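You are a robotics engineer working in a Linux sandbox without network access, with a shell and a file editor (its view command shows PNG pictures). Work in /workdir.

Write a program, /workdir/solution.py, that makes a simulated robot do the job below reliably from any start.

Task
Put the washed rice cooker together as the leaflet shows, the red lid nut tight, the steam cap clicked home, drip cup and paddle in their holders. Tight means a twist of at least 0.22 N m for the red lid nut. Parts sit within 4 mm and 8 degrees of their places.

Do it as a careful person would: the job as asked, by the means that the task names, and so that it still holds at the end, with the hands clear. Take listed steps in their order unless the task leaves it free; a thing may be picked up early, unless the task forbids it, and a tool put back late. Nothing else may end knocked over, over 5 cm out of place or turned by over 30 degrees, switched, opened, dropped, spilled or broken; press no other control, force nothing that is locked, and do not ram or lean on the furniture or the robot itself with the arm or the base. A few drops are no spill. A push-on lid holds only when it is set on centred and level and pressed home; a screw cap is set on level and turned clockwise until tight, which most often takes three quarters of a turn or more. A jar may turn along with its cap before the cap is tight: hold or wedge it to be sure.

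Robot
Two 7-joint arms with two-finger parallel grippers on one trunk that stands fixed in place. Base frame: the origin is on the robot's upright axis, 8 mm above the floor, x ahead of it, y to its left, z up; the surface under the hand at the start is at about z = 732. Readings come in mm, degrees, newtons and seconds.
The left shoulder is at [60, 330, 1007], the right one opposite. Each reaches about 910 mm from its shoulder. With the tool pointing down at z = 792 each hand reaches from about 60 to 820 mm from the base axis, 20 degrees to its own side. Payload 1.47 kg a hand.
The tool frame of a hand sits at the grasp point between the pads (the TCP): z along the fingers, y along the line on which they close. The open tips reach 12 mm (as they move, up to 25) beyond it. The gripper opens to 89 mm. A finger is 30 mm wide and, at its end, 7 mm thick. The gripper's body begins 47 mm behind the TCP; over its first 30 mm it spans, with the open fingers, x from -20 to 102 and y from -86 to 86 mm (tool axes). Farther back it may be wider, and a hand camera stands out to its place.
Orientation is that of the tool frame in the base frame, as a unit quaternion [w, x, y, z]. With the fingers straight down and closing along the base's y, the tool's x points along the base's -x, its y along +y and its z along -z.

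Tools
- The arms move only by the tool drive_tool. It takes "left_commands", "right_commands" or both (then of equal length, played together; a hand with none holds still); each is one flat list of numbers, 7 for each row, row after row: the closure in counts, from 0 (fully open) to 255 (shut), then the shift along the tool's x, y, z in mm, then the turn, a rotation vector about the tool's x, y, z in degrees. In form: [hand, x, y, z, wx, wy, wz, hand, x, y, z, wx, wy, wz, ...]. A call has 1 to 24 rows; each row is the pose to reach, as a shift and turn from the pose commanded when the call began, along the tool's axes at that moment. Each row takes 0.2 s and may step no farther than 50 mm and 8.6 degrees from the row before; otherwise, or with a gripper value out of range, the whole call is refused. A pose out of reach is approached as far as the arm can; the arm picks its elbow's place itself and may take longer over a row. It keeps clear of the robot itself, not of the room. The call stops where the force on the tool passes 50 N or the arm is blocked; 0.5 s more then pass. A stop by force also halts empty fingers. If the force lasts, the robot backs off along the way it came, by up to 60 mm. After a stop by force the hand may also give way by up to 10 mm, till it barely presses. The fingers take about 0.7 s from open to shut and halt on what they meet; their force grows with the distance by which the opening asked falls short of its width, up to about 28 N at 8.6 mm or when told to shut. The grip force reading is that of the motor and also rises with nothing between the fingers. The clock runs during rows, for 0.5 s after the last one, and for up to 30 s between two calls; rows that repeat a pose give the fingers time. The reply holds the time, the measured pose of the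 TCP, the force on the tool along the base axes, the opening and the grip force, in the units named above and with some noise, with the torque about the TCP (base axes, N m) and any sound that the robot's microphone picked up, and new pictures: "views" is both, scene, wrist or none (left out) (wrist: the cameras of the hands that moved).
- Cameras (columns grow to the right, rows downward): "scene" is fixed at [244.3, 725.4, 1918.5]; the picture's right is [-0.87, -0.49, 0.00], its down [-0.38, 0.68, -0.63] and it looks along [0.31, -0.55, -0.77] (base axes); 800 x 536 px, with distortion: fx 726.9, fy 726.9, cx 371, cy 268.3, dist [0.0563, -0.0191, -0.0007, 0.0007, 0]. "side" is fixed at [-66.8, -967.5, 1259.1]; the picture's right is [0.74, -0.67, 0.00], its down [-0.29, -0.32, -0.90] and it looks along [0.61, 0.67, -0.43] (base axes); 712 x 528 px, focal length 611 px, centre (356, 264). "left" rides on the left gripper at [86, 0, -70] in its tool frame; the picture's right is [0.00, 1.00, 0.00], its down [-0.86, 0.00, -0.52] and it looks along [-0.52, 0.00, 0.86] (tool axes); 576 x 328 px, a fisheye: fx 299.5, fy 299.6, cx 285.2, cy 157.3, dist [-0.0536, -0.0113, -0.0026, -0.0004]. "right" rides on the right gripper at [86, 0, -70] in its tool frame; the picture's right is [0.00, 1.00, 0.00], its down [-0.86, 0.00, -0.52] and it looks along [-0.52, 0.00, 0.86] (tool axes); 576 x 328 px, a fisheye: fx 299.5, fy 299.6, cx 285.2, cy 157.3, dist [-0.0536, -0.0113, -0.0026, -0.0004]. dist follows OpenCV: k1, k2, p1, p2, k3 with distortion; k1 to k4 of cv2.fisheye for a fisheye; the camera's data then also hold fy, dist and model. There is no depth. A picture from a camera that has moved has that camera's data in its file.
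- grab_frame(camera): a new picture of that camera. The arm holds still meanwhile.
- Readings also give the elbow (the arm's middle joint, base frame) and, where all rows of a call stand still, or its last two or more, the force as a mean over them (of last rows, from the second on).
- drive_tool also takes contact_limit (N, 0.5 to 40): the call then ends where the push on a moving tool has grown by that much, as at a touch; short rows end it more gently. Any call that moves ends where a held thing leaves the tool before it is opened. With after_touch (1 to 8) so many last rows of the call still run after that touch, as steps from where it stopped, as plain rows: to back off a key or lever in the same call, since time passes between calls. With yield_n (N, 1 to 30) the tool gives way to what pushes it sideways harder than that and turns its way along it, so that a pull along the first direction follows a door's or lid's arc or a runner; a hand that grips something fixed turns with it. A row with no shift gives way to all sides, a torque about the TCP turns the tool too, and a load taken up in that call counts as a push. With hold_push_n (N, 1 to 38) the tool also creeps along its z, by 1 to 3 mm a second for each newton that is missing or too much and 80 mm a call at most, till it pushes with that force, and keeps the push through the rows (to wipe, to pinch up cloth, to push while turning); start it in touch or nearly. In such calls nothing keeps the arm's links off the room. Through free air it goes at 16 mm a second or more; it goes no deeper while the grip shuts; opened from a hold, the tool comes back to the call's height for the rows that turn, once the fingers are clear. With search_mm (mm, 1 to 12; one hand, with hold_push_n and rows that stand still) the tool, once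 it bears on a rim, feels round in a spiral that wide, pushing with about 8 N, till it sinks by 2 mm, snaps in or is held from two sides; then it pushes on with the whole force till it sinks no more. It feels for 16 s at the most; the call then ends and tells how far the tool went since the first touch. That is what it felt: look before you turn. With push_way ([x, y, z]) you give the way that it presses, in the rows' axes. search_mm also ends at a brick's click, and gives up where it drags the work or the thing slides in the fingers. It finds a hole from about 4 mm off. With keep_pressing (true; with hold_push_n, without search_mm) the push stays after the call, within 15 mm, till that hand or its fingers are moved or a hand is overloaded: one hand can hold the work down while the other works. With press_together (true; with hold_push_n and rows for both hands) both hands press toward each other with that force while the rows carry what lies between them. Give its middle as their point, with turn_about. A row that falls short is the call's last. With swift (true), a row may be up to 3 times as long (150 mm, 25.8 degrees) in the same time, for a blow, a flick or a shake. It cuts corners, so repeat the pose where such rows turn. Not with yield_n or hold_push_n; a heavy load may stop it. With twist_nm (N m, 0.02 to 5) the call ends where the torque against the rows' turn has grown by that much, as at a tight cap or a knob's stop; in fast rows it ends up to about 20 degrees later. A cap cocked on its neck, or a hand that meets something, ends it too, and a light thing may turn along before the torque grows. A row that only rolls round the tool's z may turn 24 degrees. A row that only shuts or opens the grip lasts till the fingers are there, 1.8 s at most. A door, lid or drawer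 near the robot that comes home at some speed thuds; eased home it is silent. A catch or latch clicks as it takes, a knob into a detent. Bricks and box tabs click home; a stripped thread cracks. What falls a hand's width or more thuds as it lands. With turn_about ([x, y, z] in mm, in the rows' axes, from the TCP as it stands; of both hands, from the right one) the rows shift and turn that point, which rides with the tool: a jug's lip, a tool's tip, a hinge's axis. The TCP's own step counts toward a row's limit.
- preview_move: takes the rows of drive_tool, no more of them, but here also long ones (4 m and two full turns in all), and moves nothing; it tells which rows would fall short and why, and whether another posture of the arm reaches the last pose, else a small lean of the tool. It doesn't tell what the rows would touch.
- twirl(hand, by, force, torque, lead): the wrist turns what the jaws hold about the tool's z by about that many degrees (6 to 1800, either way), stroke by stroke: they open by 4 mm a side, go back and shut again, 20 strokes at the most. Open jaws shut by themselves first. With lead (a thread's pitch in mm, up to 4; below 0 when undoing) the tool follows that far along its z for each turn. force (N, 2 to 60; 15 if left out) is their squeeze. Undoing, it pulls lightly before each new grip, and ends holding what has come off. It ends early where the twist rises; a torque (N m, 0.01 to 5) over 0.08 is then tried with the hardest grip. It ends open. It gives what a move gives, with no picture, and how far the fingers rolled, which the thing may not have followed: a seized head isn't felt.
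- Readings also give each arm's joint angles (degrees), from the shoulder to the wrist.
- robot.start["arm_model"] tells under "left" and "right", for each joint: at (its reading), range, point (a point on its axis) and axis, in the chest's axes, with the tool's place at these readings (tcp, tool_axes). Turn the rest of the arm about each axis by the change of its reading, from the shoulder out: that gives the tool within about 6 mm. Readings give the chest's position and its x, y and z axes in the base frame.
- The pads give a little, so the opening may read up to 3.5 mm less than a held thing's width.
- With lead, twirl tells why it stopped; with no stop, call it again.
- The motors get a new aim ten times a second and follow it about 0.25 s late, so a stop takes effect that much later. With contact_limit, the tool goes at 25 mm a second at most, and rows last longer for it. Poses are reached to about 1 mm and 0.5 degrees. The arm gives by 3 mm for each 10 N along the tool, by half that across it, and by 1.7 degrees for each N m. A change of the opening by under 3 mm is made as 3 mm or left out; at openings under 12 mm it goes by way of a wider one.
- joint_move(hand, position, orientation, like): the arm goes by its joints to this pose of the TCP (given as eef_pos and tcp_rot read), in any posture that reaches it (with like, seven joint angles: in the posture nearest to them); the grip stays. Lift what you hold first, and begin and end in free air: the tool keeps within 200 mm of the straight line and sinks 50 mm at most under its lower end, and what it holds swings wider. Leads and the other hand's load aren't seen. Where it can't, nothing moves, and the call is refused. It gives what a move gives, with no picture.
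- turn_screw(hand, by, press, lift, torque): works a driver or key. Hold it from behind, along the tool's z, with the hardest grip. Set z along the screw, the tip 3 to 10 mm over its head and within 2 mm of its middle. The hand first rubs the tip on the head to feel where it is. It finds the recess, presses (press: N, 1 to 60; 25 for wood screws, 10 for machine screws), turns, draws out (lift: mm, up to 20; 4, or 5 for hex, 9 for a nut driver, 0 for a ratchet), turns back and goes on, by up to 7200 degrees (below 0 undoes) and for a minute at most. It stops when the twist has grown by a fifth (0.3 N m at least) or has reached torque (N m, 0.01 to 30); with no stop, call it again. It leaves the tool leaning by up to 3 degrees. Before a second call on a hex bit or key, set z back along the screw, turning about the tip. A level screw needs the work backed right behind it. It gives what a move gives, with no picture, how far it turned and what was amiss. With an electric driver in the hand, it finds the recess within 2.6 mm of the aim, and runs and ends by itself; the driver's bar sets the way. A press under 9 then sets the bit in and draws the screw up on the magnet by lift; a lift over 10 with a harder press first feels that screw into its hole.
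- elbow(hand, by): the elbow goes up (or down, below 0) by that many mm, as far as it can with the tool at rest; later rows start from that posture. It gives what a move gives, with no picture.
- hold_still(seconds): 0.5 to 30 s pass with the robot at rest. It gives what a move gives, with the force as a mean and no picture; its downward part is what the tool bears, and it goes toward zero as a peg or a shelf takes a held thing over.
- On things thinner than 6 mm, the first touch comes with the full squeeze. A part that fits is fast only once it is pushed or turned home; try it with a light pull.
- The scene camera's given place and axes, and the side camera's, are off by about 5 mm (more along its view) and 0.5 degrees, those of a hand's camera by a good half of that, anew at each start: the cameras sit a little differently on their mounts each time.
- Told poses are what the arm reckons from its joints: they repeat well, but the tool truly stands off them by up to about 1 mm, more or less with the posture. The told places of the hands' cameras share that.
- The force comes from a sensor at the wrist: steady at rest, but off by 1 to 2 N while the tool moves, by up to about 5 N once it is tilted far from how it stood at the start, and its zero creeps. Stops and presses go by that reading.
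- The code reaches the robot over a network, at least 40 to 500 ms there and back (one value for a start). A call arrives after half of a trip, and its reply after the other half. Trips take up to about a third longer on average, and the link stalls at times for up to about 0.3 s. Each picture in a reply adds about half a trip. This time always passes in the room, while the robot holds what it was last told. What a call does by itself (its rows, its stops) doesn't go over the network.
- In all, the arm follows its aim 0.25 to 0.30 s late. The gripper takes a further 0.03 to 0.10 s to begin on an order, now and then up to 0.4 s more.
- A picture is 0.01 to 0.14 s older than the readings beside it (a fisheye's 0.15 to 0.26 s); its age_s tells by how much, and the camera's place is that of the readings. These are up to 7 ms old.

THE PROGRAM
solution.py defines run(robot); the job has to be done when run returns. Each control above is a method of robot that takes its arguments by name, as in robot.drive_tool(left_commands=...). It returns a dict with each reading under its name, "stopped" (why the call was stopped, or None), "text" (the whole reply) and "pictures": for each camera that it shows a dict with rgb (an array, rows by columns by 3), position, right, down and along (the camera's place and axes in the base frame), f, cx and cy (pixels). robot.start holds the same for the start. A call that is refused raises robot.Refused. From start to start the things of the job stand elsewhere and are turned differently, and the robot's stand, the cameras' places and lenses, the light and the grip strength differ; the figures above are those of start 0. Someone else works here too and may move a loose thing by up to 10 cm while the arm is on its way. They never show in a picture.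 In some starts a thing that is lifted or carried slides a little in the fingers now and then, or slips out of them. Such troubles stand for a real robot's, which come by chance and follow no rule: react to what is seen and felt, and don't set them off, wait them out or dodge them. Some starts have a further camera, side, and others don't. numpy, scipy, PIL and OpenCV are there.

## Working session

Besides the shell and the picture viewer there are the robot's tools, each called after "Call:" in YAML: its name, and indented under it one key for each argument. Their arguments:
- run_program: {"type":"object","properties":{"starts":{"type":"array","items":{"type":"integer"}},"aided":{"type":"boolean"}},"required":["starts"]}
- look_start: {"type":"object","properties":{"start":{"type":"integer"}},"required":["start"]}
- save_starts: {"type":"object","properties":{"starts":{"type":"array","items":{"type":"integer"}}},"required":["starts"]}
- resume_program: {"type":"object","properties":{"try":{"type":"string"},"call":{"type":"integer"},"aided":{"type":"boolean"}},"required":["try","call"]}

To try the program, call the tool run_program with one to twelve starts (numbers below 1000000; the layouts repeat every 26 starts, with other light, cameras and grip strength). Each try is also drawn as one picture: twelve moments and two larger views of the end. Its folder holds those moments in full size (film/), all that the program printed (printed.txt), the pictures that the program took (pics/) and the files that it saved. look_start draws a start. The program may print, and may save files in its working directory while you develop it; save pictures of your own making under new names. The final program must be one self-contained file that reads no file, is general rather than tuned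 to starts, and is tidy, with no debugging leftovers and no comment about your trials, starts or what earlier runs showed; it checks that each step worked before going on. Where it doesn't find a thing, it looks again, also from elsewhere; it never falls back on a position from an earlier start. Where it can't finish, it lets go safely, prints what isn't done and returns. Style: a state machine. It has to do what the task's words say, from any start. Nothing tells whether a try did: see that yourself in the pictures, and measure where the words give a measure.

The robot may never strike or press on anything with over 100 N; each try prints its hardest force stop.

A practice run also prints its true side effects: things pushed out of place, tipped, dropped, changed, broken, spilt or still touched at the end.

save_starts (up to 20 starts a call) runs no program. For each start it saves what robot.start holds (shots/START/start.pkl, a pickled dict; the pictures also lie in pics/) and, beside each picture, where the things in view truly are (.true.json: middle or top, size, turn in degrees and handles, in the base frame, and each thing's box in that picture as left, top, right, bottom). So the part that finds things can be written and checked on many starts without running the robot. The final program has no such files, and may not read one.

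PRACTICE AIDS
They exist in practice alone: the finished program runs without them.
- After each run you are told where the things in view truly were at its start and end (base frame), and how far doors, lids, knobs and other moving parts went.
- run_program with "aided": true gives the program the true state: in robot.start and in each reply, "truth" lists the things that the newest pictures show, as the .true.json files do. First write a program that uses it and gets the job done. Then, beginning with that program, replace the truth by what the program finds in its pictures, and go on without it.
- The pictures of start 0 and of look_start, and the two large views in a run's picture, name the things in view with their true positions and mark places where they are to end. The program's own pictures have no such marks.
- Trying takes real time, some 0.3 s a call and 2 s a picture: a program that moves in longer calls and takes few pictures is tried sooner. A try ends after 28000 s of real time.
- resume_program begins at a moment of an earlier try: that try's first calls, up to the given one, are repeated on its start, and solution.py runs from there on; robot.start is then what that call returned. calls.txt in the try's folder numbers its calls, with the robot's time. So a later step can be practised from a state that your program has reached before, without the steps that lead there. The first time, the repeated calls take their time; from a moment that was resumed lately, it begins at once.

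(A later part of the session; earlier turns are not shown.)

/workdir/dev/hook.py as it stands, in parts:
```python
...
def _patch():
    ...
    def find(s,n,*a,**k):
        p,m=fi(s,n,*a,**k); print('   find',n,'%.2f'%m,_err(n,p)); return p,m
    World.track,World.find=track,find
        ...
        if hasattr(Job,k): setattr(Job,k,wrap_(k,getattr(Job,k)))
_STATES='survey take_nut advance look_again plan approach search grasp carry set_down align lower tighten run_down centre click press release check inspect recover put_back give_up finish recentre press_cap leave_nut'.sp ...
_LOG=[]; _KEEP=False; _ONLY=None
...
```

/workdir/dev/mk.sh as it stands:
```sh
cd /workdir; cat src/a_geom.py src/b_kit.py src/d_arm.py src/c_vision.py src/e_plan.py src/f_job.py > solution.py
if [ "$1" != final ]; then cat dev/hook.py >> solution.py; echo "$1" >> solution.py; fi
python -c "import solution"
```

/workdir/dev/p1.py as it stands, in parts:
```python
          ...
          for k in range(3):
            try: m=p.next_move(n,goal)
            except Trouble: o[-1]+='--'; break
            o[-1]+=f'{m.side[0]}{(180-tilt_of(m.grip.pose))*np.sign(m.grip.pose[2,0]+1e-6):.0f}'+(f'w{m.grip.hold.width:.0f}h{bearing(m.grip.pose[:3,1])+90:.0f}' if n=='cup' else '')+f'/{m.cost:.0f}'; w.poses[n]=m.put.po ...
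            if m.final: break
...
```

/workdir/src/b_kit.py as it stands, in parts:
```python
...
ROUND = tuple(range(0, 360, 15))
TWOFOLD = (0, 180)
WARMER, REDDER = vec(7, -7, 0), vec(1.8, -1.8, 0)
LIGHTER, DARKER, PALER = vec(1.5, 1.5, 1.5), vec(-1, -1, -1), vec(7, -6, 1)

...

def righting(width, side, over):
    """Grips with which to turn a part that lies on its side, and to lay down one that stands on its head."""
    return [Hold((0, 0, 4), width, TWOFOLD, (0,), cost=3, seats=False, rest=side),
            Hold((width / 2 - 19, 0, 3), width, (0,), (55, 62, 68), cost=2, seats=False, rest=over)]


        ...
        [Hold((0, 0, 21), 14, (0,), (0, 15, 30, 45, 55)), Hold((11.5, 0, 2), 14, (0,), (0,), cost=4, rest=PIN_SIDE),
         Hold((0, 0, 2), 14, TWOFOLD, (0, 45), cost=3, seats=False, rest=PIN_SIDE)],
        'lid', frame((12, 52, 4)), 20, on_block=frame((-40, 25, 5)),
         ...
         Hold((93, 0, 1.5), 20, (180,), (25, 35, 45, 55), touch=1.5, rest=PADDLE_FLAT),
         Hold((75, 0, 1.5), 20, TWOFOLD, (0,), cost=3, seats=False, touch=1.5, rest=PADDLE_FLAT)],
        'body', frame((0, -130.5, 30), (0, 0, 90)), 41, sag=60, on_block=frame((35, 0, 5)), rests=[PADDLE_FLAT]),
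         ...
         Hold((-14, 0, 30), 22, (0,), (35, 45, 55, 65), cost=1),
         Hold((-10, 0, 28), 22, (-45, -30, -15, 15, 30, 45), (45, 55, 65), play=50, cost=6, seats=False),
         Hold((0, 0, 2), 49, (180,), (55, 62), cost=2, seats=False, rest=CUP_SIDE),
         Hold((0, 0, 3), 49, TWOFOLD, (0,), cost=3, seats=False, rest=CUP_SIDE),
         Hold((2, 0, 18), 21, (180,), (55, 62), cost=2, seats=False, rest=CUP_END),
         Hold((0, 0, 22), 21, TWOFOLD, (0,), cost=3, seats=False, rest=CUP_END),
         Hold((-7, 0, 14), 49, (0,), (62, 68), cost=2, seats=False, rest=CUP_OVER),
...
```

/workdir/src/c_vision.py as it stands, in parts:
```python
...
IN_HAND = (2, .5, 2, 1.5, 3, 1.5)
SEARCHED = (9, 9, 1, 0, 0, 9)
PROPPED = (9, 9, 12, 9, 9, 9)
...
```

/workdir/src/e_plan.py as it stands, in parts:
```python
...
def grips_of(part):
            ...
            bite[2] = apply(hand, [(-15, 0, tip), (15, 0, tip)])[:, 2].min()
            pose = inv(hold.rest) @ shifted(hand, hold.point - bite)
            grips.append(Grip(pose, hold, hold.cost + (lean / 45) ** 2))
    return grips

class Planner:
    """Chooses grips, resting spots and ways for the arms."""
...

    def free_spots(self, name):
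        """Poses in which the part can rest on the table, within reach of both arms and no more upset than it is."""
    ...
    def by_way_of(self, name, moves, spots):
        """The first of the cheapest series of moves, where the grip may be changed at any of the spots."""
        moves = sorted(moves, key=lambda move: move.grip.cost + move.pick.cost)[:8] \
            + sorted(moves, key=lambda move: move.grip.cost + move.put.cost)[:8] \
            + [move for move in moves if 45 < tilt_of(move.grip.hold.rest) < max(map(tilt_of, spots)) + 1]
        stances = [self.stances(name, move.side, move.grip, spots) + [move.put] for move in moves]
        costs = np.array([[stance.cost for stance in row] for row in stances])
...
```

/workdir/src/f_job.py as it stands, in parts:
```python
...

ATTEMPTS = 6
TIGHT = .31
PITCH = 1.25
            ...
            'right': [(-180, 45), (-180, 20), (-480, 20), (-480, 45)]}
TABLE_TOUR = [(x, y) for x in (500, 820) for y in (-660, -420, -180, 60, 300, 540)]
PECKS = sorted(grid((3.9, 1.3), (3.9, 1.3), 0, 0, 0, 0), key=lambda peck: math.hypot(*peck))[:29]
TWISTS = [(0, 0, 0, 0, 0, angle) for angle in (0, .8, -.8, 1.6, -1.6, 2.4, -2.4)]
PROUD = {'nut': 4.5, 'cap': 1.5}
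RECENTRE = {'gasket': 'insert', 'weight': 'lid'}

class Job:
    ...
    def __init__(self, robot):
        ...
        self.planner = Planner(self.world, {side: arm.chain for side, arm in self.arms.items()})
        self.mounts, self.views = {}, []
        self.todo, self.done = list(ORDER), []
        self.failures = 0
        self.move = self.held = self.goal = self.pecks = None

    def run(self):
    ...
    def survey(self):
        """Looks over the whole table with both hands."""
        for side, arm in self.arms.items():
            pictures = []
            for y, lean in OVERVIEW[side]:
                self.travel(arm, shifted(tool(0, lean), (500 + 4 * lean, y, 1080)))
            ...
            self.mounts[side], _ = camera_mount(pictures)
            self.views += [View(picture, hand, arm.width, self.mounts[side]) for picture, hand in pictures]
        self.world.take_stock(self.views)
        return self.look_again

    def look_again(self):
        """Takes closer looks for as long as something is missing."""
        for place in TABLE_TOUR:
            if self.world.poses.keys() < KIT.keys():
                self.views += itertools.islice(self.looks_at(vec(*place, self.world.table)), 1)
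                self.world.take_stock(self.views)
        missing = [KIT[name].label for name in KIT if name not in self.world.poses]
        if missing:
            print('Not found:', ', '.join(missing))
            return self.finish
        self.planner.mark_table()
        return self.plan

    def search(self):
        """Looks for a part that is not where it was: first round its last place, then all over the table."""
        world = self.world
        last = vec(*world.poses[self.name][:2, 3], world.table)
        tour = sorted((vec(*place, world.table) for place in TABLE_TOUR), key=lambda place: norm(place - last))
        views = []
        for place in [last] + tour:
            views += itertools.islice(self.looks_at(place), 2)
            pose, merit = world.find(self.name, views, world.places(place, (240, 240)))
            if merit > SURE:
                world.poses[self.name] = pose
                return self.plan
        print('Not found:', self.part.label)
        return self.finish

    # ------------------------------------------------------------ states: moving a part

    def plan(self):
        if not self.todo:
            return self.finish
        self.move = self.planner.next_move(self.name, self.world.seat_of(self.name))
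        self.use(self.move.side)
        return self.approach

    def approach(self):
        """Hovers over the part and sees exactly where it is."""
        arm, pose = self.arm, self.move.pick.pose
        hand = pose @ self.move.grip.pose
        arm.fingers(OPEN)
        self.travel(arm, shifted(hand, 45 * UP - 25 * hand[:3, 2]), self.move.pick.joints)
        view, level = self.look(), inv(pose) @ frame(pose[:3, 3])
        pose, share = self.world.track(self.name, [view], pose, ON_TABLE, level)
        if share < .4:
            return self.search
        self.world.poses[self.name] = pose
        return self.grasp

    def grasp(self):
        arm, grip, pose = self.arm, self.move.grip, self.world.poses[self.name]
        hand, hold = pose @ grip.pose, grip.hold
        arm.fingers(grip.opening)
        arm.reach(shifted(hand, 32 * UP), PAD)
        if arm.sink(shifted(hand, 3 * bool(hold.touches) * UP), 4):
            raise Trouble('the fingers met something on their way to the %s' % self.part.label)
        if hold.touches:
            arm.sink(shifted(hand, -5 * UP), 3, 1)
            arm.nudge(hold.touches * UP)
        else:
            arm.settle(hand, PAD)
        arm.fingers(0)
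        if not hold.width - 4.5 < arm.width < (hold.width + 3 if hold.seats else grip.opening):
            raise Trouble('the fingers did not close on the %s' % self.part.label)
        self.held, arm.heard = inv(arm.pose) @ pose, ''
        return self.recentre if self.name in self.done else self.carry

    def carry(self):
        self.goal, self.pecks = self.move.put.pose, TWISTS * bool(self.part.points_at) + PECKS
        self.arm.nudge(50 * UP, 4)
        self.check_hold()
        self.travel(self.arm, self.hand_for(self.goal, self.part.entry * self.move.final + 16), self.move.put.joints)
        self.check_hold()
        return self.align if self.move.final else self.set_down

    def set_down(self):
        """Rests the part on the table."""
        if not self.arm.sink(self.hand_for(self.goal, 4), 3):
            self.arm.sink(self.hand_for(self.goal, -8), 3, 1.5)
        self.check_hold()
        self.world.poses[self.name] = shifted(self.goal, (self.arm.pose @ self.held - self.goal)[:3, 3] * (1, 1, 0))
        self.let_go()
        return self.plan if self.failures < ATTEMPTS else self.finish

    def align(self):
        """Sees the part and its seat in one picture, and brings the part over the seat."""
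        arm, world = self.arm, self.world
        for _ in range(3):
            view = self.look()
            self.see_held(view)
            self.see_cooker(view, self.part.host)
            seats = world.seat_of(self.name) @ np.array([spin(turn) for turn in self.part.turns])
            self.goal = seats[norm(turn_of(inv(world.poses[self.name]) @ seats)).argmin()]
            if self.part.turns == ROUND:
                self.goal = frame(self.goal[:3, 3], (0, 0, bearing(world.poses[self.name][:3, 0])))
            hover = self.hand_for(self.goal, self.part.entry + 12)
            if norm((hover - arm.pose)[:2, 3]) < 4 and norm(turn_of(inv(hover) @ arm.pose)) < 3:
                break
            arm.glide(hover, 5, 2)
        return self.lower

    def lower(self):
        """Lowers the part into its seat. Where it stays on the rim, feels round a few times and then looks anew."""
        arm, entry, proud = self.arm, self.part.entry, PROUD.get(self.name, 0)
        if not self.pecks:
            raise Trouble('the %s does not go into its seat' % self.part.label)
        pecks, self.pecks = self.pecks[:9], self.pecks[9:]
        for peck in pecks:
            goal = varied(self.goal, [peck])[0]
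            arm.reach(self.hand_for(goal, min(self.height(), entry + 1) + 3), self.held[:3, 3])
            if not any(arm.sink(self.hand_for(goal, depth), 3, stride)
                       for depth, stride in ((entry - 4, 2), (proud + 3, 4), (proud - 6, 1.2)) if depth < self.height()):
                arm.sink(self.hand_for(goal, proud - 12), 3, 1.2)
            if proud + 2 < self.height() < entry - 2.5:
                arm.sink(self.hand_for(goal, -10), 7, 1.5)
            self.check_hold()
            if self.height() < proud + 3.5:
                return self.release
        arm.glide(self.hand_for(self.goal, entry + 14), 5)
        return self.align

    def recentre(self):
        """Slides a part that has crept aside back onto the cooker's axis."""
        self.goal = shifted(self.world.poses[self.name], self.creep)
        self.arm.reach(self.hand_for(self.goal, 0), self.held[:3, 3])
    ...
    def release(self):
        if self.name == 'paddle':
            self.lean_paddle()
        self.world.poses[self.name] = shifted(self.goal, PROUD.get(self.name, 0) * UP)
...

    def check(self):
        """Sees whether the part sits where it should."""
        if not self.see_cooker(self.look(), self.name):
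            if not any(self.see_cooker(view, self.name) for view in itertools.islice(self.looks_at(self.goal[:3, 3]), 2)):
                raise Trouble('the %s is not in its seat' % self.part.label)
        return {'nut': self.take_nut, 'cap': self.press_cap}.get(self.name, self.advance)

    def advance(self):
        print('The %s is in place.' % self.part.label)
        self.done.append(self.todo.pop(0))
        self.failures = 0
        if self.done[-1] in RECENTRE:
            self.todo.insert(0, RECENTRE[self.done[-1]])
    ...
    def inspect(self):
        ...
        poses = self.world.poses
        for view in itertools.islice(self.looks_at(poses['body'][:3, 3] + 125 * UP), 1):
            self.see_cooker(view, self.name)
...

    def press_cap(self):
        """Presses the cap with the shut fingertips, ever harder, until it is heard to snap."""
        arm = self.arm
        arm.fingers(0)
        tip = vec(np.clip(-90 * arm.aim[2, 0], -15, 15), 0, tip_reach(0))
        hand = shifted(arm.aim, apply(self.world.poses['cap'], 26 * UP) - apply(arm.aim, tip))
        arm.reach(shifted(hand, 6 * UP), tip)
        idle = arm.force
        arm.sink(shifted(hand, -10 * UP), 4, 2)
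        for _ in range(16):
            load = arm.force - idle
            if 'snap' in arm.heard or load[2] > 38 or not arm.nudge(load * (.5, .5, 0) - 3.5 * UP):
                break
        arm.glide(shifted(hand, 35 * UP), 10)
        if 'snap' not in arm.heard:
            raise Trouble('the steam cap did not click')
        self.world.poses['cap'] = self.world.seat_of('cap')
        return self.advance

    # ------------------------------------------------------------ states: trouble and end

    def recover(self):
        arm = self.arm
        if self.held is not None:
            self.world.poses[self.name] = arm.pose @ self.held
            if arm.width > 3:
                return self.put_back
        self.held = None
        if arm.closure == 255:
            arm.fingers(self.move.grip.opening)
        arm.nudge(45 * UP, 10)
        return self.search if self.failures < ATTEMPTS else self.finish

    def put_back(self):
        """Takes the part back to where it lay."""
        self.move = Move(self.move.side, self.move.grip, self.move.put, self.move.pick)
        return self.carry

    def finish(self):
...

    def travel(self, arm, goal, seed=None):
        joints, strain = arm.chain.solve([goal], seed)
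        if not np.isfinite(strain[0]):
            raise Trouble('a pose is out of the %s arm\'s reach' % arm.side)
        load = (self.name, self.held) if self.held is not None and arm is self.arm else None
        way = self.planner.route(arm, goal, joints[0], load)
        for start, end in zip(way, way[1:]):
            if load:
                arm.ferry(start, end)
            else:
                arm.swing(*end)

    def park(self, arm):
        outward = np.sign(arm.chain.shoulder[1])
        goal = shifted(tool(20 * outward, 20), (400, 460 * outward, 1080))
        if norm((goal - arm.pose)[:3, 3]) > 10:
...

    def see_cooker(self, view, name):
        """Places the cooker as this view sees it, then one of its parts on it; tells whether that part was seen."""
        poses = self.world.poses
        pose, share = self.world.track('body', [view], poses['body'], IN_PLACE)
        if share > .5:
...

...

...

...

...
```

```bash
cd /workdir/dev; python - <<'E'
from ed import *
sub('f',"ATTEMPTS = 6\n","ATTEMPTS = 8\nFAR, NEAR = 360, 230\n")
sub('f',"key=lambda peck: math.hypot(*peck))[:29]","key=lambda peck: math.hypot(*peck))")
sub('f',"for angle in (0, .8, -.8, 1.6, -1.6, 2.4, -2.4)]","for angle in (.8, -.8, 1.6, -1.6)]")
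sub('f',"RECENTRE = {'gasket': 'insert', 'weight': 'lid'}","RECENTRE = {'gasket': 'insert', 'weight': 'lid', 'cup': 'lid'}")
sub('f',"""        self.todo, self.done = list(ORDER), []
        self.failures = 0
        self.move = self.held = self.goal = self.pecks = None
""","""        self.todo, self.done, self.on_block = list(ORDER), [], set(ON_BLOCK)
        self.failures, self.failed_moves = 0, []
        self.move = self.held = self.goal = self.rounds = self.creep = None
""")
meth('f','look_again','''
    def look_again(self):
        """Takes closer looks for as long as something is missing."""
        for first in range(0, len(TABLE_TOUR), 2):
            if self.world.poses.keys() < KIT.keys():
                self.world.take_stock([view for place in TABLE_TOUR[first:first + 2]
                                       for view in self.looks_at(vec(*place, self.world.table), 2)])
        missing = [KIT[name].label for name in KIT if name not in self.world.poses]
        if missing:
            print('Not found:', ', '.join(missing))
            return self.finish
        self.planner.mark_table()
        return self.plan
''')
sub('f',"TABLE_TOUR = [(x, y) for x in (500, 820) for y in (-660, -420, -180, 60, 300, 540)]","TABLE_TOUR = [(x, y) for y in (-660, -420, -180, 60, 300, 540) for x in (500, 800)]")
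sub('f',"        self.mounts, self.views = {}, []\n","        self.mounts = {}\n")
sub('f','''hands."""
        for side, arm in self.arms.items():
            pictures''','''hands."""
        views = []
        for side, arm in self.arms.items():
            pictures''')
sub('f',"self.views += [View","views += [View"); sub('f',"take_stock(self.views)","take_stock(views)")
meth('f','search','''
    def search(self):
        """Looks for a part that is not where it was: first round its last place, then all over the table."""
        world, name = self.world, self.name
        last = vec(*world.poses[name][:2, 3], world.table)
        world.poses[name] = frame(last)
        tour = sorted((vec(*place, world.table) for place in TABLE_TOUR), key=lambda place: norm(place - last))
        for place in [last] + tour:
            views = list(self.looks_at(place, 3))
            world.follow('body', self.done, views)
            world.follow('block', self.on_block, views)
            if self.seen_at(shifted(world.seat_of(name), PROUD.get(name, 0) * UP), views):
                return self.inspect if name in self.done else self.secure
            if name in self.on_block and self.seen_at(world.poses['block'] @ self.part.on_block, views):
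                return self.plan
            pose, merit = world.find_fallen(name, views, place, 230)
            if merit > SURE - .1 and len(self.part.rests) > 1:
                centre = self.part.centre(pose)
                pose, merit = world.find_fallen(name, list(self.looks_at(centre, 3, NEAR)), centre, 35)
            if merit > SURE:
                world.poses[name] = pose
                return self.plan
        print('Not found:', self.part.label)
        return self.finish
''')
sub('f',"self.world.seat_of(self.name))\n        self.use","self.world.seat_of(self.name), self.failed_moves)\n        self.use")
meth('f','approach','''
    def approach(self):
        """Hovers over the part and sees exactly where it is."""
        arm, pick = self.arm, self.move.pick
        hand = pick.pose @ self.move.grip.pose
        hovers = [shifted(hand, 45 * way_off(hand) - back * hand[:3, 2]) for back in (25, 0)]
        arm.fingers(OPEN)
        self.travel(arm, hovers[np.isinf(arm.chain.solve(hovers, pick.joints)[1]).argmin()], pick.joints)
        pose, share = self.world.track(self.name, [self.look()], pick.pose, ON_TABLE, self.part.level(pick.pose))
        if share < .4:
            raise Trouble('the %s is not where it was' % self.part.label)
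        self.world.poses[self.name] = pose
        return self.grasp
''')
meth('f','grasp','''
    def grasp(self):
        arm, grip, pose = self.arm, self.move.grip, self.world.poses[self.name]
        hand, hold = pose @ grip.pose, grip.hold
        up, feel = way_off(hand), hold.touch is not None and tilt_of(pose @ inv(hold.rest)) < 5
        arm.fingers(grip.opening)
        arm.reach(shifted(hand, 32 * up), PAD)
        if arm.sink(shifted(hand, 3 * feel * up), 4, up=up):
            if (arm.pose - hand)[:3, 3] @ up > 3 + 3 * feel:
                raise Trouble('the fingers met something on their way to the %s' % self.part.label)
            arm.nudge(1.5 * up)
        elif not feel:
            arm.settle(hand, PAD)
        if feel:
            arm.sink(shifted(hand, -5 * UP), 3, 1)
            arm.nudge(hold.touch * UP)
        arm.fingers(0)
        if not hold.width - 4.5 < arm.width < hold.width + hold.play - 11:
            raise Trouble('the fingers did not close on the %s' % self.part.label)
        self.held, arm.heard = inv(arm.pose) @ pose, ''
        return self.recentre if self.name in self.done else self.lift

    def lift(self):
        self.arm.nudge(50 * way_off(self.arm.pose), 4)
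        self.check_hold()
        return self.carry
''')
meth('f','carry','''
    def carry(self):
        part, move = self.part, self.move
        self.goal = move.put.pose
        self.rounds = [PECKS[:1], PECKS[:1] + TWISTS * bool(part.points_at) + PECKS[1:9], PECKS[:1] + PECKS[9:21]]
        self.travel(self.arm, self.hand_for(self.goal, part.entry + part.sag if move.final else 30), move.put.joints)
        self.check_hold()
        self.on_block.discard(self.name)
        return self.align if move.final else self.set_down
''')
meth('f','set_down','''
    def set_down(self):
        """Rests the part on the table."""
        if not self.arm.sink(self.hand_for(self.goal, 4), 3):
            self.arm.sink(self.hand_for(self.goal, -30), 3, 1.5)
        self.check_hold()
        self.world.poses[self.name] = shifted(self.goal, (self.arm.pose @ self.held - self.goal)[:3, 3] * (1, 1, 0))
        self.let_go()
        return self.plan if self.failures < ATTEMPTS else self.finish
''')
meth('f','align','''
    def align(self):
        """Sees the part and its seat in one picture, and brings the part over the seat."""
        arm, world = self.arm, self.world
        for _ in range(4):
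            view = self.look()
            self.see_held(view)
            self.see_cooker(view, self.part.host)
            seats = world.seat_of(self.name) @ np.array([spin(turn) for turn in self.part.turns])
            self.goal = seats[norm(turn_of(inv(world.poses[self.name]) @ seats)).argmin()]
            if self.part.turns == ROUND:
                self.goal = frame(self.goal[:3, 3], (0, 0, bearing(world.poses[self.name][:3, 0])))
            hover = self.hand_for(self.goal, np.clip(self.height(), self.part.entry + 14, self.part.entry + 30))
            if norm((hover - arm.pose)[:3, 3]) < 5 and norm(turn_of(inv(hover) @ arm.pose)) < 3:
                break
            arm.glide(hover, 5, 2)
            arm.check_way()
        return self.lower
''')
meth('f','lower','''
    def lower(self):
        """Lowers the part into its seat. Where it stays on the rim, looks anew and feels round a few times."""
        arm, entry, proud = self.arm, self.part.entry, PROUD.get(self.name, 0)
        above = entry + 4
        for peck in self.rounds.pop(0):
            goal = varied(self.goal, [peck])[0]
            arm.reach(self.hand_for(goal, above), self.held[:3, 3])
            landed = any(arm.sink(self.hand_for(goal, depth), 3, stride) for depth, stride in
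                         ((entry - 4, 2), (proud + 3, 4), (proud - 12, 1.2)) if depth < self.height())
            if proud + 2 < self.height() < entry - 2.5:
                arm.sink(self.hand_for(goal, -10), 7, 1.5)
            self.check_hold()
            if landed and self.height() < proud + 3.5:
                return self.release
            if not landed:
                break
            above = self.height() + 3
        arm.nudge(max(entry + 14 - self.height(), 8) * UP, 5)
        if not self.rounds:
            raise Trouble('the %s does not go into its seat' % self.part.label)
        return self.align
''')
meth('f','check','''
    def check(self):
        """Sees whether the part sits where it should."""
        views = itertools.chain([self.look()], self.looks_at(self.part.centre(self.goal), 2, NEAR))
        if not any(self.see_cooker(view, self.name) for view in views):
            raise Trouble('the %s is not in its seat' % self.part.label)
        return self.secure

    def secure(self):
        return {'nut': self.take_nut, 'cap': self.press_cap}.get(self.name, self.advance)
''')
sub('f','''        self.done.append(self.todo.pop(0))
        self.failures = 0
''','''        self.done.append(self.todo.pop(0))
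        self.failures, self.failed_moves = 0, []
''')
sub('f',"in itertools.islice(self.looks_at(poses['body'][:3, 3] + 125 * UP), 1):","in self.looks_at(KIT['body'].centre(poses['body']), 1, 310):")
meth('f','press_cap','''
    def press_cap(self):
        """Presses the cap with the shut fingertips, ever harder, until it is heard to snap."""
        top = apply(self.world.poses['cap'], 26 * UP)
        side, hand, tip = self.planner.poke(top, self.arm.side)
        self.use(side)
        arm = self.arm
        arm.fingers(0)
        self.travel(arm, shifted(hand, 35 * UP))
        arm.reach(shifted(hand, 6 * UP), tip)
        idle = arm.force
        arm.sink(shifted(hand, -10 * UP), 4, 2)
        for _ in range(18):
            load = arm.force - idle
            if self.snapped() or load[2] > 42 or not arm.nudge(load * (.5, .5, 0) - 3.5 * UP):
                break
        arm.glide(shifted(hand, 35 * UP), 10)
        if not self.snapped():
            raise Trouble('the steam cap did not click')
        self.world.poses['cap'] = self.world.seat_of('cap')
        return self.advance
''')
sub('e','''    def free_spots(self''','''    def poke(self, place, side):
        """(side, pose, point of the tool) with which shut fingers best press down on place; side is preferred."""
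        options = []
        for (name, chain), lean in itertools.product(self.chains.items(), (0, 20, 35, 50)):
            tip = vec(-15 * (lean > 0), 0, tip_reach(0))
            hands = np.array([tool(bearing(place - chain.shoulder) + aside, lean) for aside in (0, 30, -30, 60, -60)])
            hands[:, :3, 3] = place - hands[:, :3, :3] @ tip
            joints, strain = chain.solve(hands, rise=40)
            gap = self.arm_gap(name, hands, joints, 0, ('cap',), slim=3)
            cost = strain + np.where(gap > 6, 10 / np.maximum(gap, 6), np.inf) + lean / 100 + 2 * (name != side)
            options.append((cost.min(), name, hands[cost.argmin()], tip))
        return min(options, key=lambda option: option[0])[1:]

    def free_spots(self''')
meth('f','recover','''
    def recover(self):
        """Frees the hand after trouble, and goes on to look for the part."""
        arm = self.arm
        self.failed_moves += [self.move] * bool(self.move)
        if self.held is not None:
            self.world.poses[self.name] = arm.pose @ self.held
            if arm.width > 3:
                return self.put_aside
        self.held = None
        if arm.closure == 255:
            arm.fingers(max(self.move.grip.opening, arm.width + 10))
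        arm.nudge(45 * UP, 10)
        if not self.todo or self.failures >= ATTEMPTS:
            return self.finish
        return self.survey if self.planner.area is None else self.search
''')
meth('f','put_back','''
    def put_aside(self):
        """Takes the part to a free spot; as a last resort, sets it down on what is under it."""
        if self.failures > ATTEMPTS:
            self.goal = frame((*self.world.poses[self.name][:2, 3], self.world.table))
            return self.set_down
        self.move = self.planner.way_out(self.name, self.move)
        self.arm.nudge(10 * UP, 5)
        return self.carry
''')
meth('f','travel','''
    def travel(self, arm, goal, seed=None):
        """Takes the arm to goal. A load is ferried gently, unless the wrist would pass through its straight posture."""
        joints, strain = arm.chain.solve([goal], seed)
        if not np.isfinite(strain[0]):
            raise Trouble('a pose is out of the %s arm\\'s reach' % arm.side)
        load = (self.name, self.held) if self.held is not None and arm is self.arm else None
        gentle = bool(load) and min(arm.joints[5], joints[0, 5]) > STRAIGHT_WRIST
        way = self.planner.route(arm, goal, joints[0], load, gentle)
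        for start, end in zip(way, way[1:]):
            if gentle:
                arm.ferry(start, end)
            else:
                arm.swing(*end)
''')
meth('f','looks_at','''
    def looks_at(self, place, count, distance=FAR):
        """Yields up to count views of the place from above, each from elsewhere."""
        for side, pose, joints in self.planner.viewpoints(place, distance)[:count]:
            self.use(side)
            self.travel(self.arm, pose, joints)
            self.arm.fingers(OPEN)
            yield self.look()

    def seen_at(self, pose, views, name=None, least=.62):
        """Tells whether the views show the part about at pose; if so, notes where."""
        name = name or self.name
        pose, share = self.world.track(name, views, pose, LEANING if name == 'paddle' else IN_PLACE) if views else (0, 0)
        if share > least:
            self.world.poses[name] = pose
        return share > least
''')
meth('f','see_cooker','''
    def see_cooker(self, view, name):
        """Places the cooker as this view sees it, then one of its parts on it; tells whether that part was seen."""
        poses = self.world.poses
        before = poses['body']
        if self.seen_at(before, [view], 'body', .5):
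            self.world.move(self.done, poses['body'] @ inv(before))
        return name == 'body' or self.seen_at(poses[name], [view], name, .5)
''')
meth('f','see_held','''
    def see_held(self, view):
        """Sees how the part sits in the fingers; it may have slid down, drooped or swivelled."""
        world, prior = self.world, view.hand @ self.held
        pose, share = world.track(self.name, [view], prior, IN_HAND, inv(self.held) @ frame(PAD))
        pivot = inv(prior) @ frame(apply(view.hand, PAD), (0, 0, bearing(view.hand[:3, 1]) - 90))
        droop = abs(self.held[1, 3]) > 30 and (18, 6)
        for doubtful, middle, spans in ((.8, -9, (0, 0, (6, 4), droop, 0, 0)),
                                        (.5, 14, (not droop and (10, 10), 0, (28, 14), droop, (24, 12), 0))):
            if share < doubtful:
                guesses = varied(shifted(prior, middle * UP), grid(*spans), pivot)
                slid, better = world.hunt(self.name, [view], guesses, SLID, pivot, 14)
                pose, share = (slid, better) if better > share + .2 else (pose, share)
        if share < .42:
            raise Trouble('the %s does not sit in the fingers as it should' % self.part.label)
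        self.held, world.poses[self.name] = inv(view.hand) @ pose, pose

    def snapped(self):
        return any('snap' in arm.heard for arm in self.arms.values())
''')
sub('c',"SEARCHED = ","LEANING = (1.5, 1.5, .7, 0, 3, 1)\nSLID = (3, .5, 4, 3, 3, 1.5)\nSEARCHED = ")
meth('f','lean_paddle','''
    def lean_paddle(self):
        """Stands the paddle against its holder's outer wall, foot first, so that it has no room to tip over."""
        arm, outward = self.arm, -self.world.poses['body'][:3, 1]
        arm.nudge(2.5 * UP)
        swivel = frame(PAD, 4 * np.cross(outward, UP) @ arm.aim[:3, :3]) @ frame(-PAD)
        arm.glide(shifted(arm.aim @ swivel, 4.5 * outward), 1)
        self.goal = shifted(self.goal, 2.5 * outward)
        arm.nudge(-3 * UP, 1.5)
''')
sub('e','''class Planner:''','''def way_off(hand):
    """The steepest way in which a hand can leave a grip, sliding along its pads."""
    return unit(UP - hand[2, 1] * hand[:3, 1])


class Planner:''')
sub('f',"        self.held, arm.heard = inv(arm.pose) @ pose, ''\n","        self.held = inv(arm.pose) @ pose\n        for either in self.arms.values():\n            either.heard = ''\n")
sub('dev/hook.py',"press_cap leave_nut'","press_cap leave_nut put_aside'")
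sub('dev/hook.py',"print('   find',n,'%.2f'%m,_err(n,p)); return p,m","(m>0) and print('   find',n,'%.2f'%m,_err(n,p)); return p,m\n    fp,hu=World.find_propped,World.hunt\n    def find_propped(s,n,*a,**k):\n        p,m=fp(s,n,*a,**k); print('   find',n,'%.2f'%m,_err(n,p),'propped'); return p,m\n    def hunt(s,n,*a,**k):\n        p,m=hu(s,n,*a,**k); (_sys._getframe(1).f_code.co_name in('see_held','follow')) and print('   hunt',n,'%.2f'%m,_err(n,p)); return p,m\n    World.find_propped,World.hunt=find_propped,hunt")
sub('dev/p1.py',"p.next_move(n,goal)","p.next_move(n,goal,[])")
sub('dev/p1.py',"+f'/{m.cost:.0f}'","+f'/{m.cost:.0f}'+'!'*int(min(m.pick.joints[5],m.put.joints[5])<10)")
E
(python p1.py 0 13 > o1.txt & python p1.py 13 26 > o2.txt; wait; cat o1.txt o2.txt)
```

```text
0 pot:l40/7 insert:r15/0 gasket:r0/1 plate:r15/2 lid:r-15/2 nut:l40/2 cap:r30/2 pin:r30/2 weight:r15/1 paddle:r-65/4 cup:r15w50h90/4 3.8
1 pot:l40/6 insert:r22/1 gasket:r0/1 plate:r30/2 lid:r-15/2 nut:r12/1 cap:l45/3 pin:l30/2 weight:r30/1 paddle:l-65/4>r-65/3 cup:r30w22h-0/1>l30w50h90/3 6.8
2 pot:l40/8 insert:r22/1 gasket:r0/1 plate:r15/2 lid:r-15/2 nut:r12/0 cap:l45/3 pin:l30/2 weight:l45/3 paddle:l-65/5>r-65/2 cup:r30w22h-0/2>r15w50h90/1 7.8
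3 pot:l40/7 insert:r8/0 gasket:r0/1 plate:r15/1 lid:r-15/2 nut:r12/0 cap:r30/2 pin:r30/3 weight:r30/1 paddle:l-35/7!>r-65/3 cup:r15w50h90/1 5.3
4 pot:l40/8 insert:r8/0 gasket:r0/1 plate:r15/1 lid:r-15/2 nut:r12/0 cap:r30/2 pin:r30/3 weight:r15/1 paddle:l-65/5>r-65/2 cup:r15w50h90/2 5.2
5 pot:l40/7 insert:r8/0 gasket:r0/1 plate:r15/1 lid:r-15/2 nut:r12/0 cap:r30/2 pin:l30/3 weight:r30/1 paddle:l-65/5>r-65/2 cup:r30w22h-0/2>r15w50h90/1 7.7
6 pot:l40/7 insert:r8/0 gasket:r0/1 plate:r30/2 lid:r-15/2 nut:r12/1 cap:l30/2 pin:l15/2 weight:l30/2 paddle:l-65/5>r-65/2 cup:r30w22h-0/1>l0w50h90/1 7.8
7 pot:l40/6 insert:r15/0 gasket:r0/1 plate:r15/1 lid:r-15/2 nut:r0/0 cap:r30/3 pin:l30/2 weight:r30/2 paddle:l-65/5>r-65/2 cup:r10w50h90/1 5.3
8 pot:l40/6 insert:r8/0 gasket:r0/1 plate:r15/1 lid:r-15/2 nut:r25/1 cap:r30/2 pin:l30/3 weight:l45/4 paddle:l-65/5>r-65/2 cup:r30w22h-0/3>r15w50h90/1 7.9
9 pot:l30/7 insert:l15/1 gasket:r0/1 plate:r30/1 lid:r-15/2 nut:r25/1 cap:l15/2 pin:l15/1 weight:r30/1 paddle:l40/5! cup:r30w22h-0/2>l0w50h90/1 8.1
10 pot:l40/7 insert:r8/0 gasket:r15/1 plate:r30/2 lid:r0/2 nut:r25/1 cap:r30/3 pin:l30/2 weight:r30/2 paddle:l-55/7>r-65/2 cup:r35w22h-0/3>l20w50h90/2 7.5
11 pot:l40/7 insert:r8/0 gasket:r0/1 plate:r15/2 lid:r-15/2 nut:r0/0 cap:r30/2 pin:r30/2 weight:r30/1 paddle:r-65/3 cup:r30w22h-0/3>r10w50h90/1 6.4
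12 pot:l40/7 insert:r8/0 gasket:r0/1 plate:r15/1 lid:r-15/2 nut:r25/1 cap:r30/2 pin:r30/1 weight:r15/1 paddle:r-65/3 cup:r30w22h-0/2>r10w50h90/1 6.5
13 pot:l30/7 insert:r8/0 gasket:r0/1 plate:r30/2 lid:r-15/2 nut:r0/0 cap:r30/2 pin:l30/2 weight:r30/1 paddle:l-65/4>r-65/3 cup:r30w22h-0/2>r0w50h90/1 8.1
14 pot:l40/7 insert:l15/1 gasket:r15/1 plate:r30/3 lid:r-15/2 nut:r12/0 cap:l30/2 pin:l15/1 weight:l30/2 paddle:l-65/4>r-65/3 cup:r45w22h-45/11>l0w50h90/1 7.0
15 pot:l40/8 insert:l8/0 gasket:r0/1 plate:r30/3 lid:r-15/2 nut:l12/1 cap:l15/1 pin:l15/2 weight:l15/1 paddle:l40/5! cup:r45w22h-30/11>l0w50h90/1 6.3
16 pot:l30/7 insert:r8/0 gasket:r0/1 plate:r30/2 lid:r-15/2 nut:r12/0 cap:l45/4 pin:l30/3 weight:r30/2 paddle:l-65/5>r-65/3 cup:r35w22h-0/3>l20w50h90/1 7.6
17 pot:l40/8 insert:l15/0 gasket:r0/1 plate:r30/2 lid:r-15/2 nut:r25/1 cap:l30/2 pin:l15/2 weight:r15/1 paddle:l40/6 cup:r30w22h-0/2>l0w50h90/1 7.2
18 pot:l40/6 insert:r8/0 gasket:r0/1 plate:r15/1 lid:r-15/2 nut:l40/2 cap:r30/3 pin:l30/3 weight:r15/1 paddle:l-65/4>r-65/2 cup:r30w22h-0/2>r10w50h90/1 7.8
19 pot:l50/9 insert:r15/0 gasket:r0/1 plate:r30/1 lid:r-15/2 nut:r12/0 cap:r45/5 pin:l45/4 weight:r45/4 paddle:l-65/5>r-65/3 cup:r45w22h-0/4>r20w50h90/4 7.1
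20 pot:l40/6 insert:r15/1 gasket:r0/1 plate:r30/2 lid:r-15/2 nut:r12/0 cap:l45/4 pin:l30/2 weight:l45/3 paddle:l-65/4>r-65/2 cup:r20w50h90/5 5.5
21 pot:l40/7 insert:r15/0 gasket:r0/1 plate:r30/1 lid:r-15/2 nut:r25/1 cap:l45/4 pin:l30/3 weight:l45/3 paddle:l-65/6>r-65/2 cup:r20w50h90/6 7.0
22 pot:l40/7 insert:r15/1 gasket:r0/1 plate:r30/1 lid:r-15/2 nut:r12/0 cap:l45/3 pin:l30/2 weight:r30/2 paddle:l-65/4>r-65/2 cup:r30w22h-0/2>r15w50h90/1 8.0
23 pot:l40/7 insert:r15/0 gasket:r0/1 plate:r30/3 lid:r-15/2 nut:l25/1 cap:l30/2 pin:l15/2 weight:l30/2 paddle:l-65/5>r-65/2 cup:r30w22h-0/2>l0w50h90/1 7.2
24 pot:l40/6 insert:r15/0 gasket:r0/1 plate:r30/1 lid:r-15/2 nut:r12/1 cap:r30/2 pin:l30/3 weight:l45/3 paddle:l-65/5>r-65/3 cup:r35w22h-0/3>l20w50h90/3 7.1
25 pot:l40/7 insert:r15/0 gasket:r0/1 plate:r30/2 lid:r0/2 nut:r25/1 cap:l45/3 pin:l30/2 weight:r30/2 paddle:l-65/4>r-65/2 cup:r35w22h-0/3>l20w50h90/2 7.5
```

```bash
cd /workdir/dev; cat > p3.py <<'E'
from p1 import *
rng=np.random.default_rng(int(sys.argv[1]))
for n in sys.argv[3:]:
  for ri,rest in enumerate(KIT[n].rests):
    if tilt_of(rest)<1: continue
    o=[]; t=time.time()
    for k in range(int(sys.argv[2])):
        s=rng.integers(26); w,p=world(s); a=w.poses[n][:3,3].copy()
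        for m in ORDER[:ORDER.index(n)]: w.poses[m]=w.seat_of(m)
        goal=w.seat_of(n)
        while True:
            q=a+(goal[:3,3]-a)*rng.random()+rng.normal(0,50,3); q[2]=w.table
            w.poses[n]=frame(q,(0,0,rng.uniform(0,360)))@rest
            if w.gap(apply(w.poses[n],KIT[n].hull),(n,)).min()>3: break
        o.append('[%d g%.0f]'%(s,w.gap(apply(w.poses[n],KIT[n].hull),(n,)).min()))
        for k in range(5):
            try: m=p.next_move(n,goal,[])
            except Trouble: o[-1]+='--'; break
            o[-1]+=f'{m.side[0]}{(180-tilt_of(m.grip.pose))*np.sign(m.grip.pose[2,0]+1e-6):.0f}/{m.cost:.0f}'+'!'*int(min(m.pick.joints[5],m.put.joints[5])<10); w.poses[n]=m.put.pose
            if m.final: break
            o[-1]+='>(%.0f)'%tilt_of(m.put.pose)
    print(n,ri,'%.0f'%tilt_of(rest),*o,'%.0fs'%(time.time()-t),flush=True)
E
(python p3.py 1 6 nut cap paddle > o1.txt 2>&1 & python p3.py 2 6 pin weight cup > o2.txt 2>&1; wait; cat o1.txt o2.txt)
```

```text
nut 1 90 [12 g28]r-32/7 [13 g127]r-32/8 [1 g57]r-32/8! [7 g114]r-90/4>(90)r-32/7 [1 g29]r90/4>(90)r-32/7 [3 g96]r-90/4>(90)r-32/7 26s
nut 2 180 [10 g80]l-125/6>(90)r-32/7 [21 g51]r-125/6>(90)r-32/7 [23 g24]l-125/6>(90)r-32/7 [0 g123]l-125/6>(90)r-32/7 [15 g89]r-125/6>(90)r-32/7 [2 g128]r-125/6>(90)r-32/7 39s
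cap 1 48 [1 g41]l75/5>(48)r15/1 [10 g96]l45/2 [22 g54]l45/3 [20 g37]r15/3 [23 g142]r15/2 [3 g25]r55/4 6s
cap 2 90 [17 g39]r55/4 [19 g37]l55/3>(48)r15/1 [23 g50]l55/4 [11 g46]l55/6 [11 g14]-- [9 g15]-- 27s
cap 3 180 [14 g42]l-125/6>(90)r55/4 [15 g22]r-125/6>(90)r55/4 [19 g56]l-125/6>(90)r55/4 [3 g14]r-125/6>(90)r55/4 [17 g12]l-125/6>(90)r55/4 [6 g12]l-125/6>(90)r55/4 55s
paddle 0 90 [3 g87]r-65/4! [10 g11]r-65/2 [13 g15]-- [16 g62]r-65/3 [8 g13]-- [11 g44]r-65/3 3s
pin 1 83 [21 g87]l83/10 [6 g7]l83/10 [24 g38]l-38/7>(0)r15/2 [25 g48]r-83/7>(83)l83/9 [13 g26]-- [17 g14]-- 23s
weight 1 90 [11 g121]l-125/5>(90)r-32/7 [12 g143]r-32/8 [9 g108]l90/4>(90)l-32/7 [5 g101]r-32/8 [11 g150]-- [24 g4]-- 24s
weight 2 180 [6 g72]l-125/6>(90)r-32/7 [1 g94]l-125/6>(90)r-32/7 [17 g36]l-125/6>(90)r-32/7 [23 g19]l-125/6>(90)r-32/8 [24 g122]l-125/6>(90)r-32/7 [22 g33]l-118/8>(90)r-32/7 42s
cup 1 90 [3 g150]r90/5>(90)l-35/6>(0)r10/1 [18 g44]-- [21 g94]r-35/6>(0)l20/4 [15 g131]r-118/6>(90)r-35/7>(0)l0/1 [6 g150]r-118/6>(90)l-35/6>(0)l0/1 [5 g150]-- 58s
cup 2 90 [5 g75]-- [12 g4]r55/4>(0)r10/1 [2 g80]-- [0 g121]r45/4>(0)r10/1 [5 g99]-- [12 g133]r45/4>(0)r10/1 39s
cup 3 180 [21 g101]r-125/7>(90)r45/4>(0)l30/3 [4 g150]r-118/6>(90)r-35/6>(0)r10/1 [15 g123]r-118/7>(90)r-35/7>(0)l0/1 [4 g150]r-125/6>(90)r45/4>(0)r10/1 [14 g147]r-118/8>(90)l-35/6>(0)l0/1 [9 g150]r-118/7!>(90)l-35/6>(0)l0/1 90s
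```

```bash
cd /workdir/dev; python - <<'E'
from ed import *
sub('b','''def righting(width, side, over):
    """Grips with which to turn a part that lies on its side, and to lay down one that stands on its head."""
    return [Hold((0, 0, 4), width, TWOFOLD, (0,), cost=3, seats=False, rest=side),
            Hold((width / 2 - 19, 0, 3), width, (0,), (55, 62, 68), cost=2, seats=False, rest=over)]
''','''def shifting(point, width, rest):
    """Grips with which to turn a lying part, and wide ones with which to fetch it askew out of a tight spot."""
    return [Hold(point, width, TWOFOLD, (0,), cost=3, seats=False, rest=rest),
            Hold(point, width, range(0, 360, 30), (30, 50), play=30, cost=ASKEW, seats=False, rest=rest)]


def righting(width, side, over):
    """Grips for a round part that lies on its side or stands on its head."""
    return [*shifting((0, 0, 4), width, side),
            Hold((width / 2 - 19, 0, 3), width, (0,), (55, 62, 68), cost=2, seats=False, rest=over)]
''')
sub('b',"TWOFOLD = (0, 180)\n","TWOFOLD = (0, 180)\nASKEW = 8\n")
sub('b',"Hold((0, 0, 2), 14, TWOFOLD, (0, 45), cost=3, seats=False, rest=PIN_SIDE)]","*shifting((-5, 0, 2), 14, PIN_SIDE)]")
sub('b',"Hold((75, 0, 1.5), 20, TWOFOLD, (0,), cost=3, seats=False, touch=1.5, rest=PADDLE_FLAT)]","*shifting((100, 0, 1.5), 20, PADDLE_FLAT), *shifting((0, 0, 1), 56, PADDLE_FLAT)]")
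sub('b',"""         Hold((0, 0, 3), 49, TWOFOLD, (0,), cost=3, seats=False, rest=CUP_SIDE),
""","")
sub('b',"Hold((0, 0, 22), 21, TWOFOLD, (0,), cost=3, seats=False, rest=CUP_END),","*shifting((0, 0, 3), 49, CUP_SIDE), *shifting((0, 0, 22), 21, CUP_END),")
sub('b',"play=50, cost=6,","play=50, cost=ASKEW,")
sub('e',"""            + [move for move in moves if 45 < tilt_of(move.grip.hold.rest) < max(map(tilt_of, spots)) + 1]
""","""            + [move for move in moves if move.grip.hold.cost < ASKEW and 45 < tilt_of(move.grip.hold.rest) < upset]
""")
sub('e',"        moves = sorted(moves, key=lambda move: move.grip.cost + move.pick.cost)[:8]","        upset = tilt_of(self.world.poses[name]) + 15\n        moves = sorted(moves, key=lambda move: move.grip.cost + move.pick.cost)[:8]")
sub('e',"hold.cost + (lean / 45) ** 2)","hold.cost + (lean / 45) ** 2 + skew / 15)")
sub('e',"            pose = inv(hold.rest) @","            skew = 0 if hold.cost < ASKEW else abs(wrap(2 * heading)) / 2\n            pose = inv(hold.rest) @")
sub('f',"""        if not hold.width - 4.5 < arm.width < hold.width + hold.play - 11:
""","""        if not (-4.5 < arm.width - hold.width < 3 if hold.seats else 5 < arm.width < grip.opening - 3):
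""")
E
cat > d3.py <<'E'
"""survey detector over saved surveys"""
from sv import *
for d in sys.argv[1:]:
    d=d.split('/')[-1]; V=load(d)[:8] if d[:3]=='016' else survey(d); P={}
    for v in V: P.update(v.P)
    w=World(); M={}; f=World.find
    def find(s,n,*a,**k):
        r=f(s,n,*a,**k); M[n]=r[1]; return r
    w.find=lambda *a,**k: find(w,*a,**k); t=time.time()
    w.take_stock(V); o=[]
    for n in KIT:
        if n not in w.poses: o.append('%s MISSING %.2f'%(n,M.get(n,0)))
        elif n in P:
            e=norm((w.poses[n]-P[n])[:3,3]); per=360/len(KIT[n].turns); y=abs((bearing(w.poses[n][:3,0])-bearing(P[n][:3,0])+per/2)%per-per/2)*(per>20)
            if e>2.5+3*(n=='paddle') or y>3 or M.get(n,1)<.7: o.append('%s %.2f e%.1f y%.0f'%(n,M.get(n,1),e,y))
    print(d,*o,'%.0fs'%(time.time()-t),flush=True)
E
(python d3.py ../runs/016_* > o1.txt 2>&1 & python d3.py ../runs/022_* > o2.txt 2>&1; wait; cat o1.txt o2.txt)
```

```text
016_start100 11s
016_start101 pin 0.70 e2.4 y0 11s
016_start102 body 0.63 e0.4 y1 pin 0.67 e1.6 y0 11s
016_start103 11s
016_start104 body 0.69 e0.6 y0 12s
016_start106 body 0.67 e0.9 y0 block 1.00 e2.9 y0 pot 0.69 e1.5 y0 cap 1.00 e3.0 y0 pin 0.76 e2.5 y0 weight 0.70 e2.8 y0 11s
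016_start108 body 0.66 e2.2 y0 lid 0.96 e2.5 y0 pin 0.69 e2.0 y0 cup 0.90 e2.9 y0 10s
016_start110 cup 0.68 e0.7 y1 11s
016_start114 pin 0.68 e0.7 y0 11s
016_start116 pin 0.55 e0.8 y0 12s
016_start118 gasket 0.80 e2.8 y0 plate 0.95 e2.6 y0 lid 0.94 e2.8 y0 cup 0.85 e2.8 y1 12s
016_start119 pin 0.66 e2.0 y0 14s
022_start0 12s
022_start1 12s
022_start10 pin 0.64 e2.1 y0 weight 0.69 e1.6 y0 11s
022_start11 pin 0.64 e2.5 y0 9s
022_start12 pin 0.69 e0.9 y0 12s
022_start3 pin 0.65 e1.9 y0 10s
022_start4 block 1.00 e2.6 y0 pot 0.69 e0.9 y1 insert 0.79 e2.6 y0 nut 0.84 e2.6 y0 cap 1.00 e3.3 y0 pin 0.66 e3.2 y0 weight 0.75 e2.6 y0 10s
022_start5 12s
022_start6 body 0.63 e1.0 y0 pot 0.65 e2.3 y0 gasket 0.79 e2.6 y0 plate 0.93 e3.1 y0 12s
022_start7 body 0.67 e1.8 y0 pot 0.82 e2.6 y0 nut 0.90 e2.8 y0 cap 1.00 e2.5 y0 pin 0.71 e2.7 y0 11s
022_start8 body 0.64 e1.2 y1 pin 0.65 e1.3 y0 cup 0.85 e3.0 y1 11s
022_start9 body 0.68 e1.6 y1 block 1.00 e2.7 y0 insert 0.75 e2.5 y0 pin 0.68 e2.3 y0 weight 0.61 e2.3 y0 cup MISSING 0.44 12s
```

```bash
cd /workdir/dev; python - <<'E'
from sv import *
V=survey('022_start9',20); P={}
for v in V: P.update(v.P)
w=World(); w.take_stock(V[:8]); p=P['cup']; c=KIT['cup'].centre(p); tiles=[]
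for v in V:
    if v.shows(c):
        q,s=w.track('cup',[v],p,ON_TABLE); print(v.name,likeness([v],KIT['cup'].blobs,c[None],True),s, v.lookup(v.bare,v.project(c+48*Ring(1,0).edges()[:,:3])).mean())
        tiles.append(zoom(v,apply(q,w.edges('cup',q,[v])[0][:,:3]),380))
print(w.candidates('cup',V[:8],w.places()+24*UP,True),c)
print(w.find('cup',V[:8],w.places()))
tile(tiles[:4],4)
E
```

```text
022:9 v4 [0.79] 0.8615384615384616 1.0
022:9 v7 [0.43] 0.78125 1.0
022:9 v14 [-0.13] 0.9354838709677419 1.0
022:9 v15 [0.74] 0.7761194029850746 1.0
022:9 v16 [1.] 0.9090909090909091 1.0
[(array([ 680.  , -316.  ,  770.92]), np.float64(0.8447602418675461)), (array([ 652.  , -337.  ,  770.92]), np.float64(0.8194434412222878)), (array([ 617.  , -344.  ,  770.92]), np.float64(0.8039333474131951)), (array([ 554.  , -309.  ,  770.92]), np.float64(0.8006864305943348)), (array([ 582.  , -337.  ,  770.92]), np.float64(0.7813381225681509))] [ 870. -419.  772.]
(array([[   1.  ,    0.06,    0.  ,  622.32],
       [  -0.06,    1.  ,   -0.  , -359.79],
       [  -0.  ,    0.  ,    1.  ,  748.13],
       [   0.  ,    0.  ,    0.  ,    1.  ]]), np.float64(0.43592735171598135))
```

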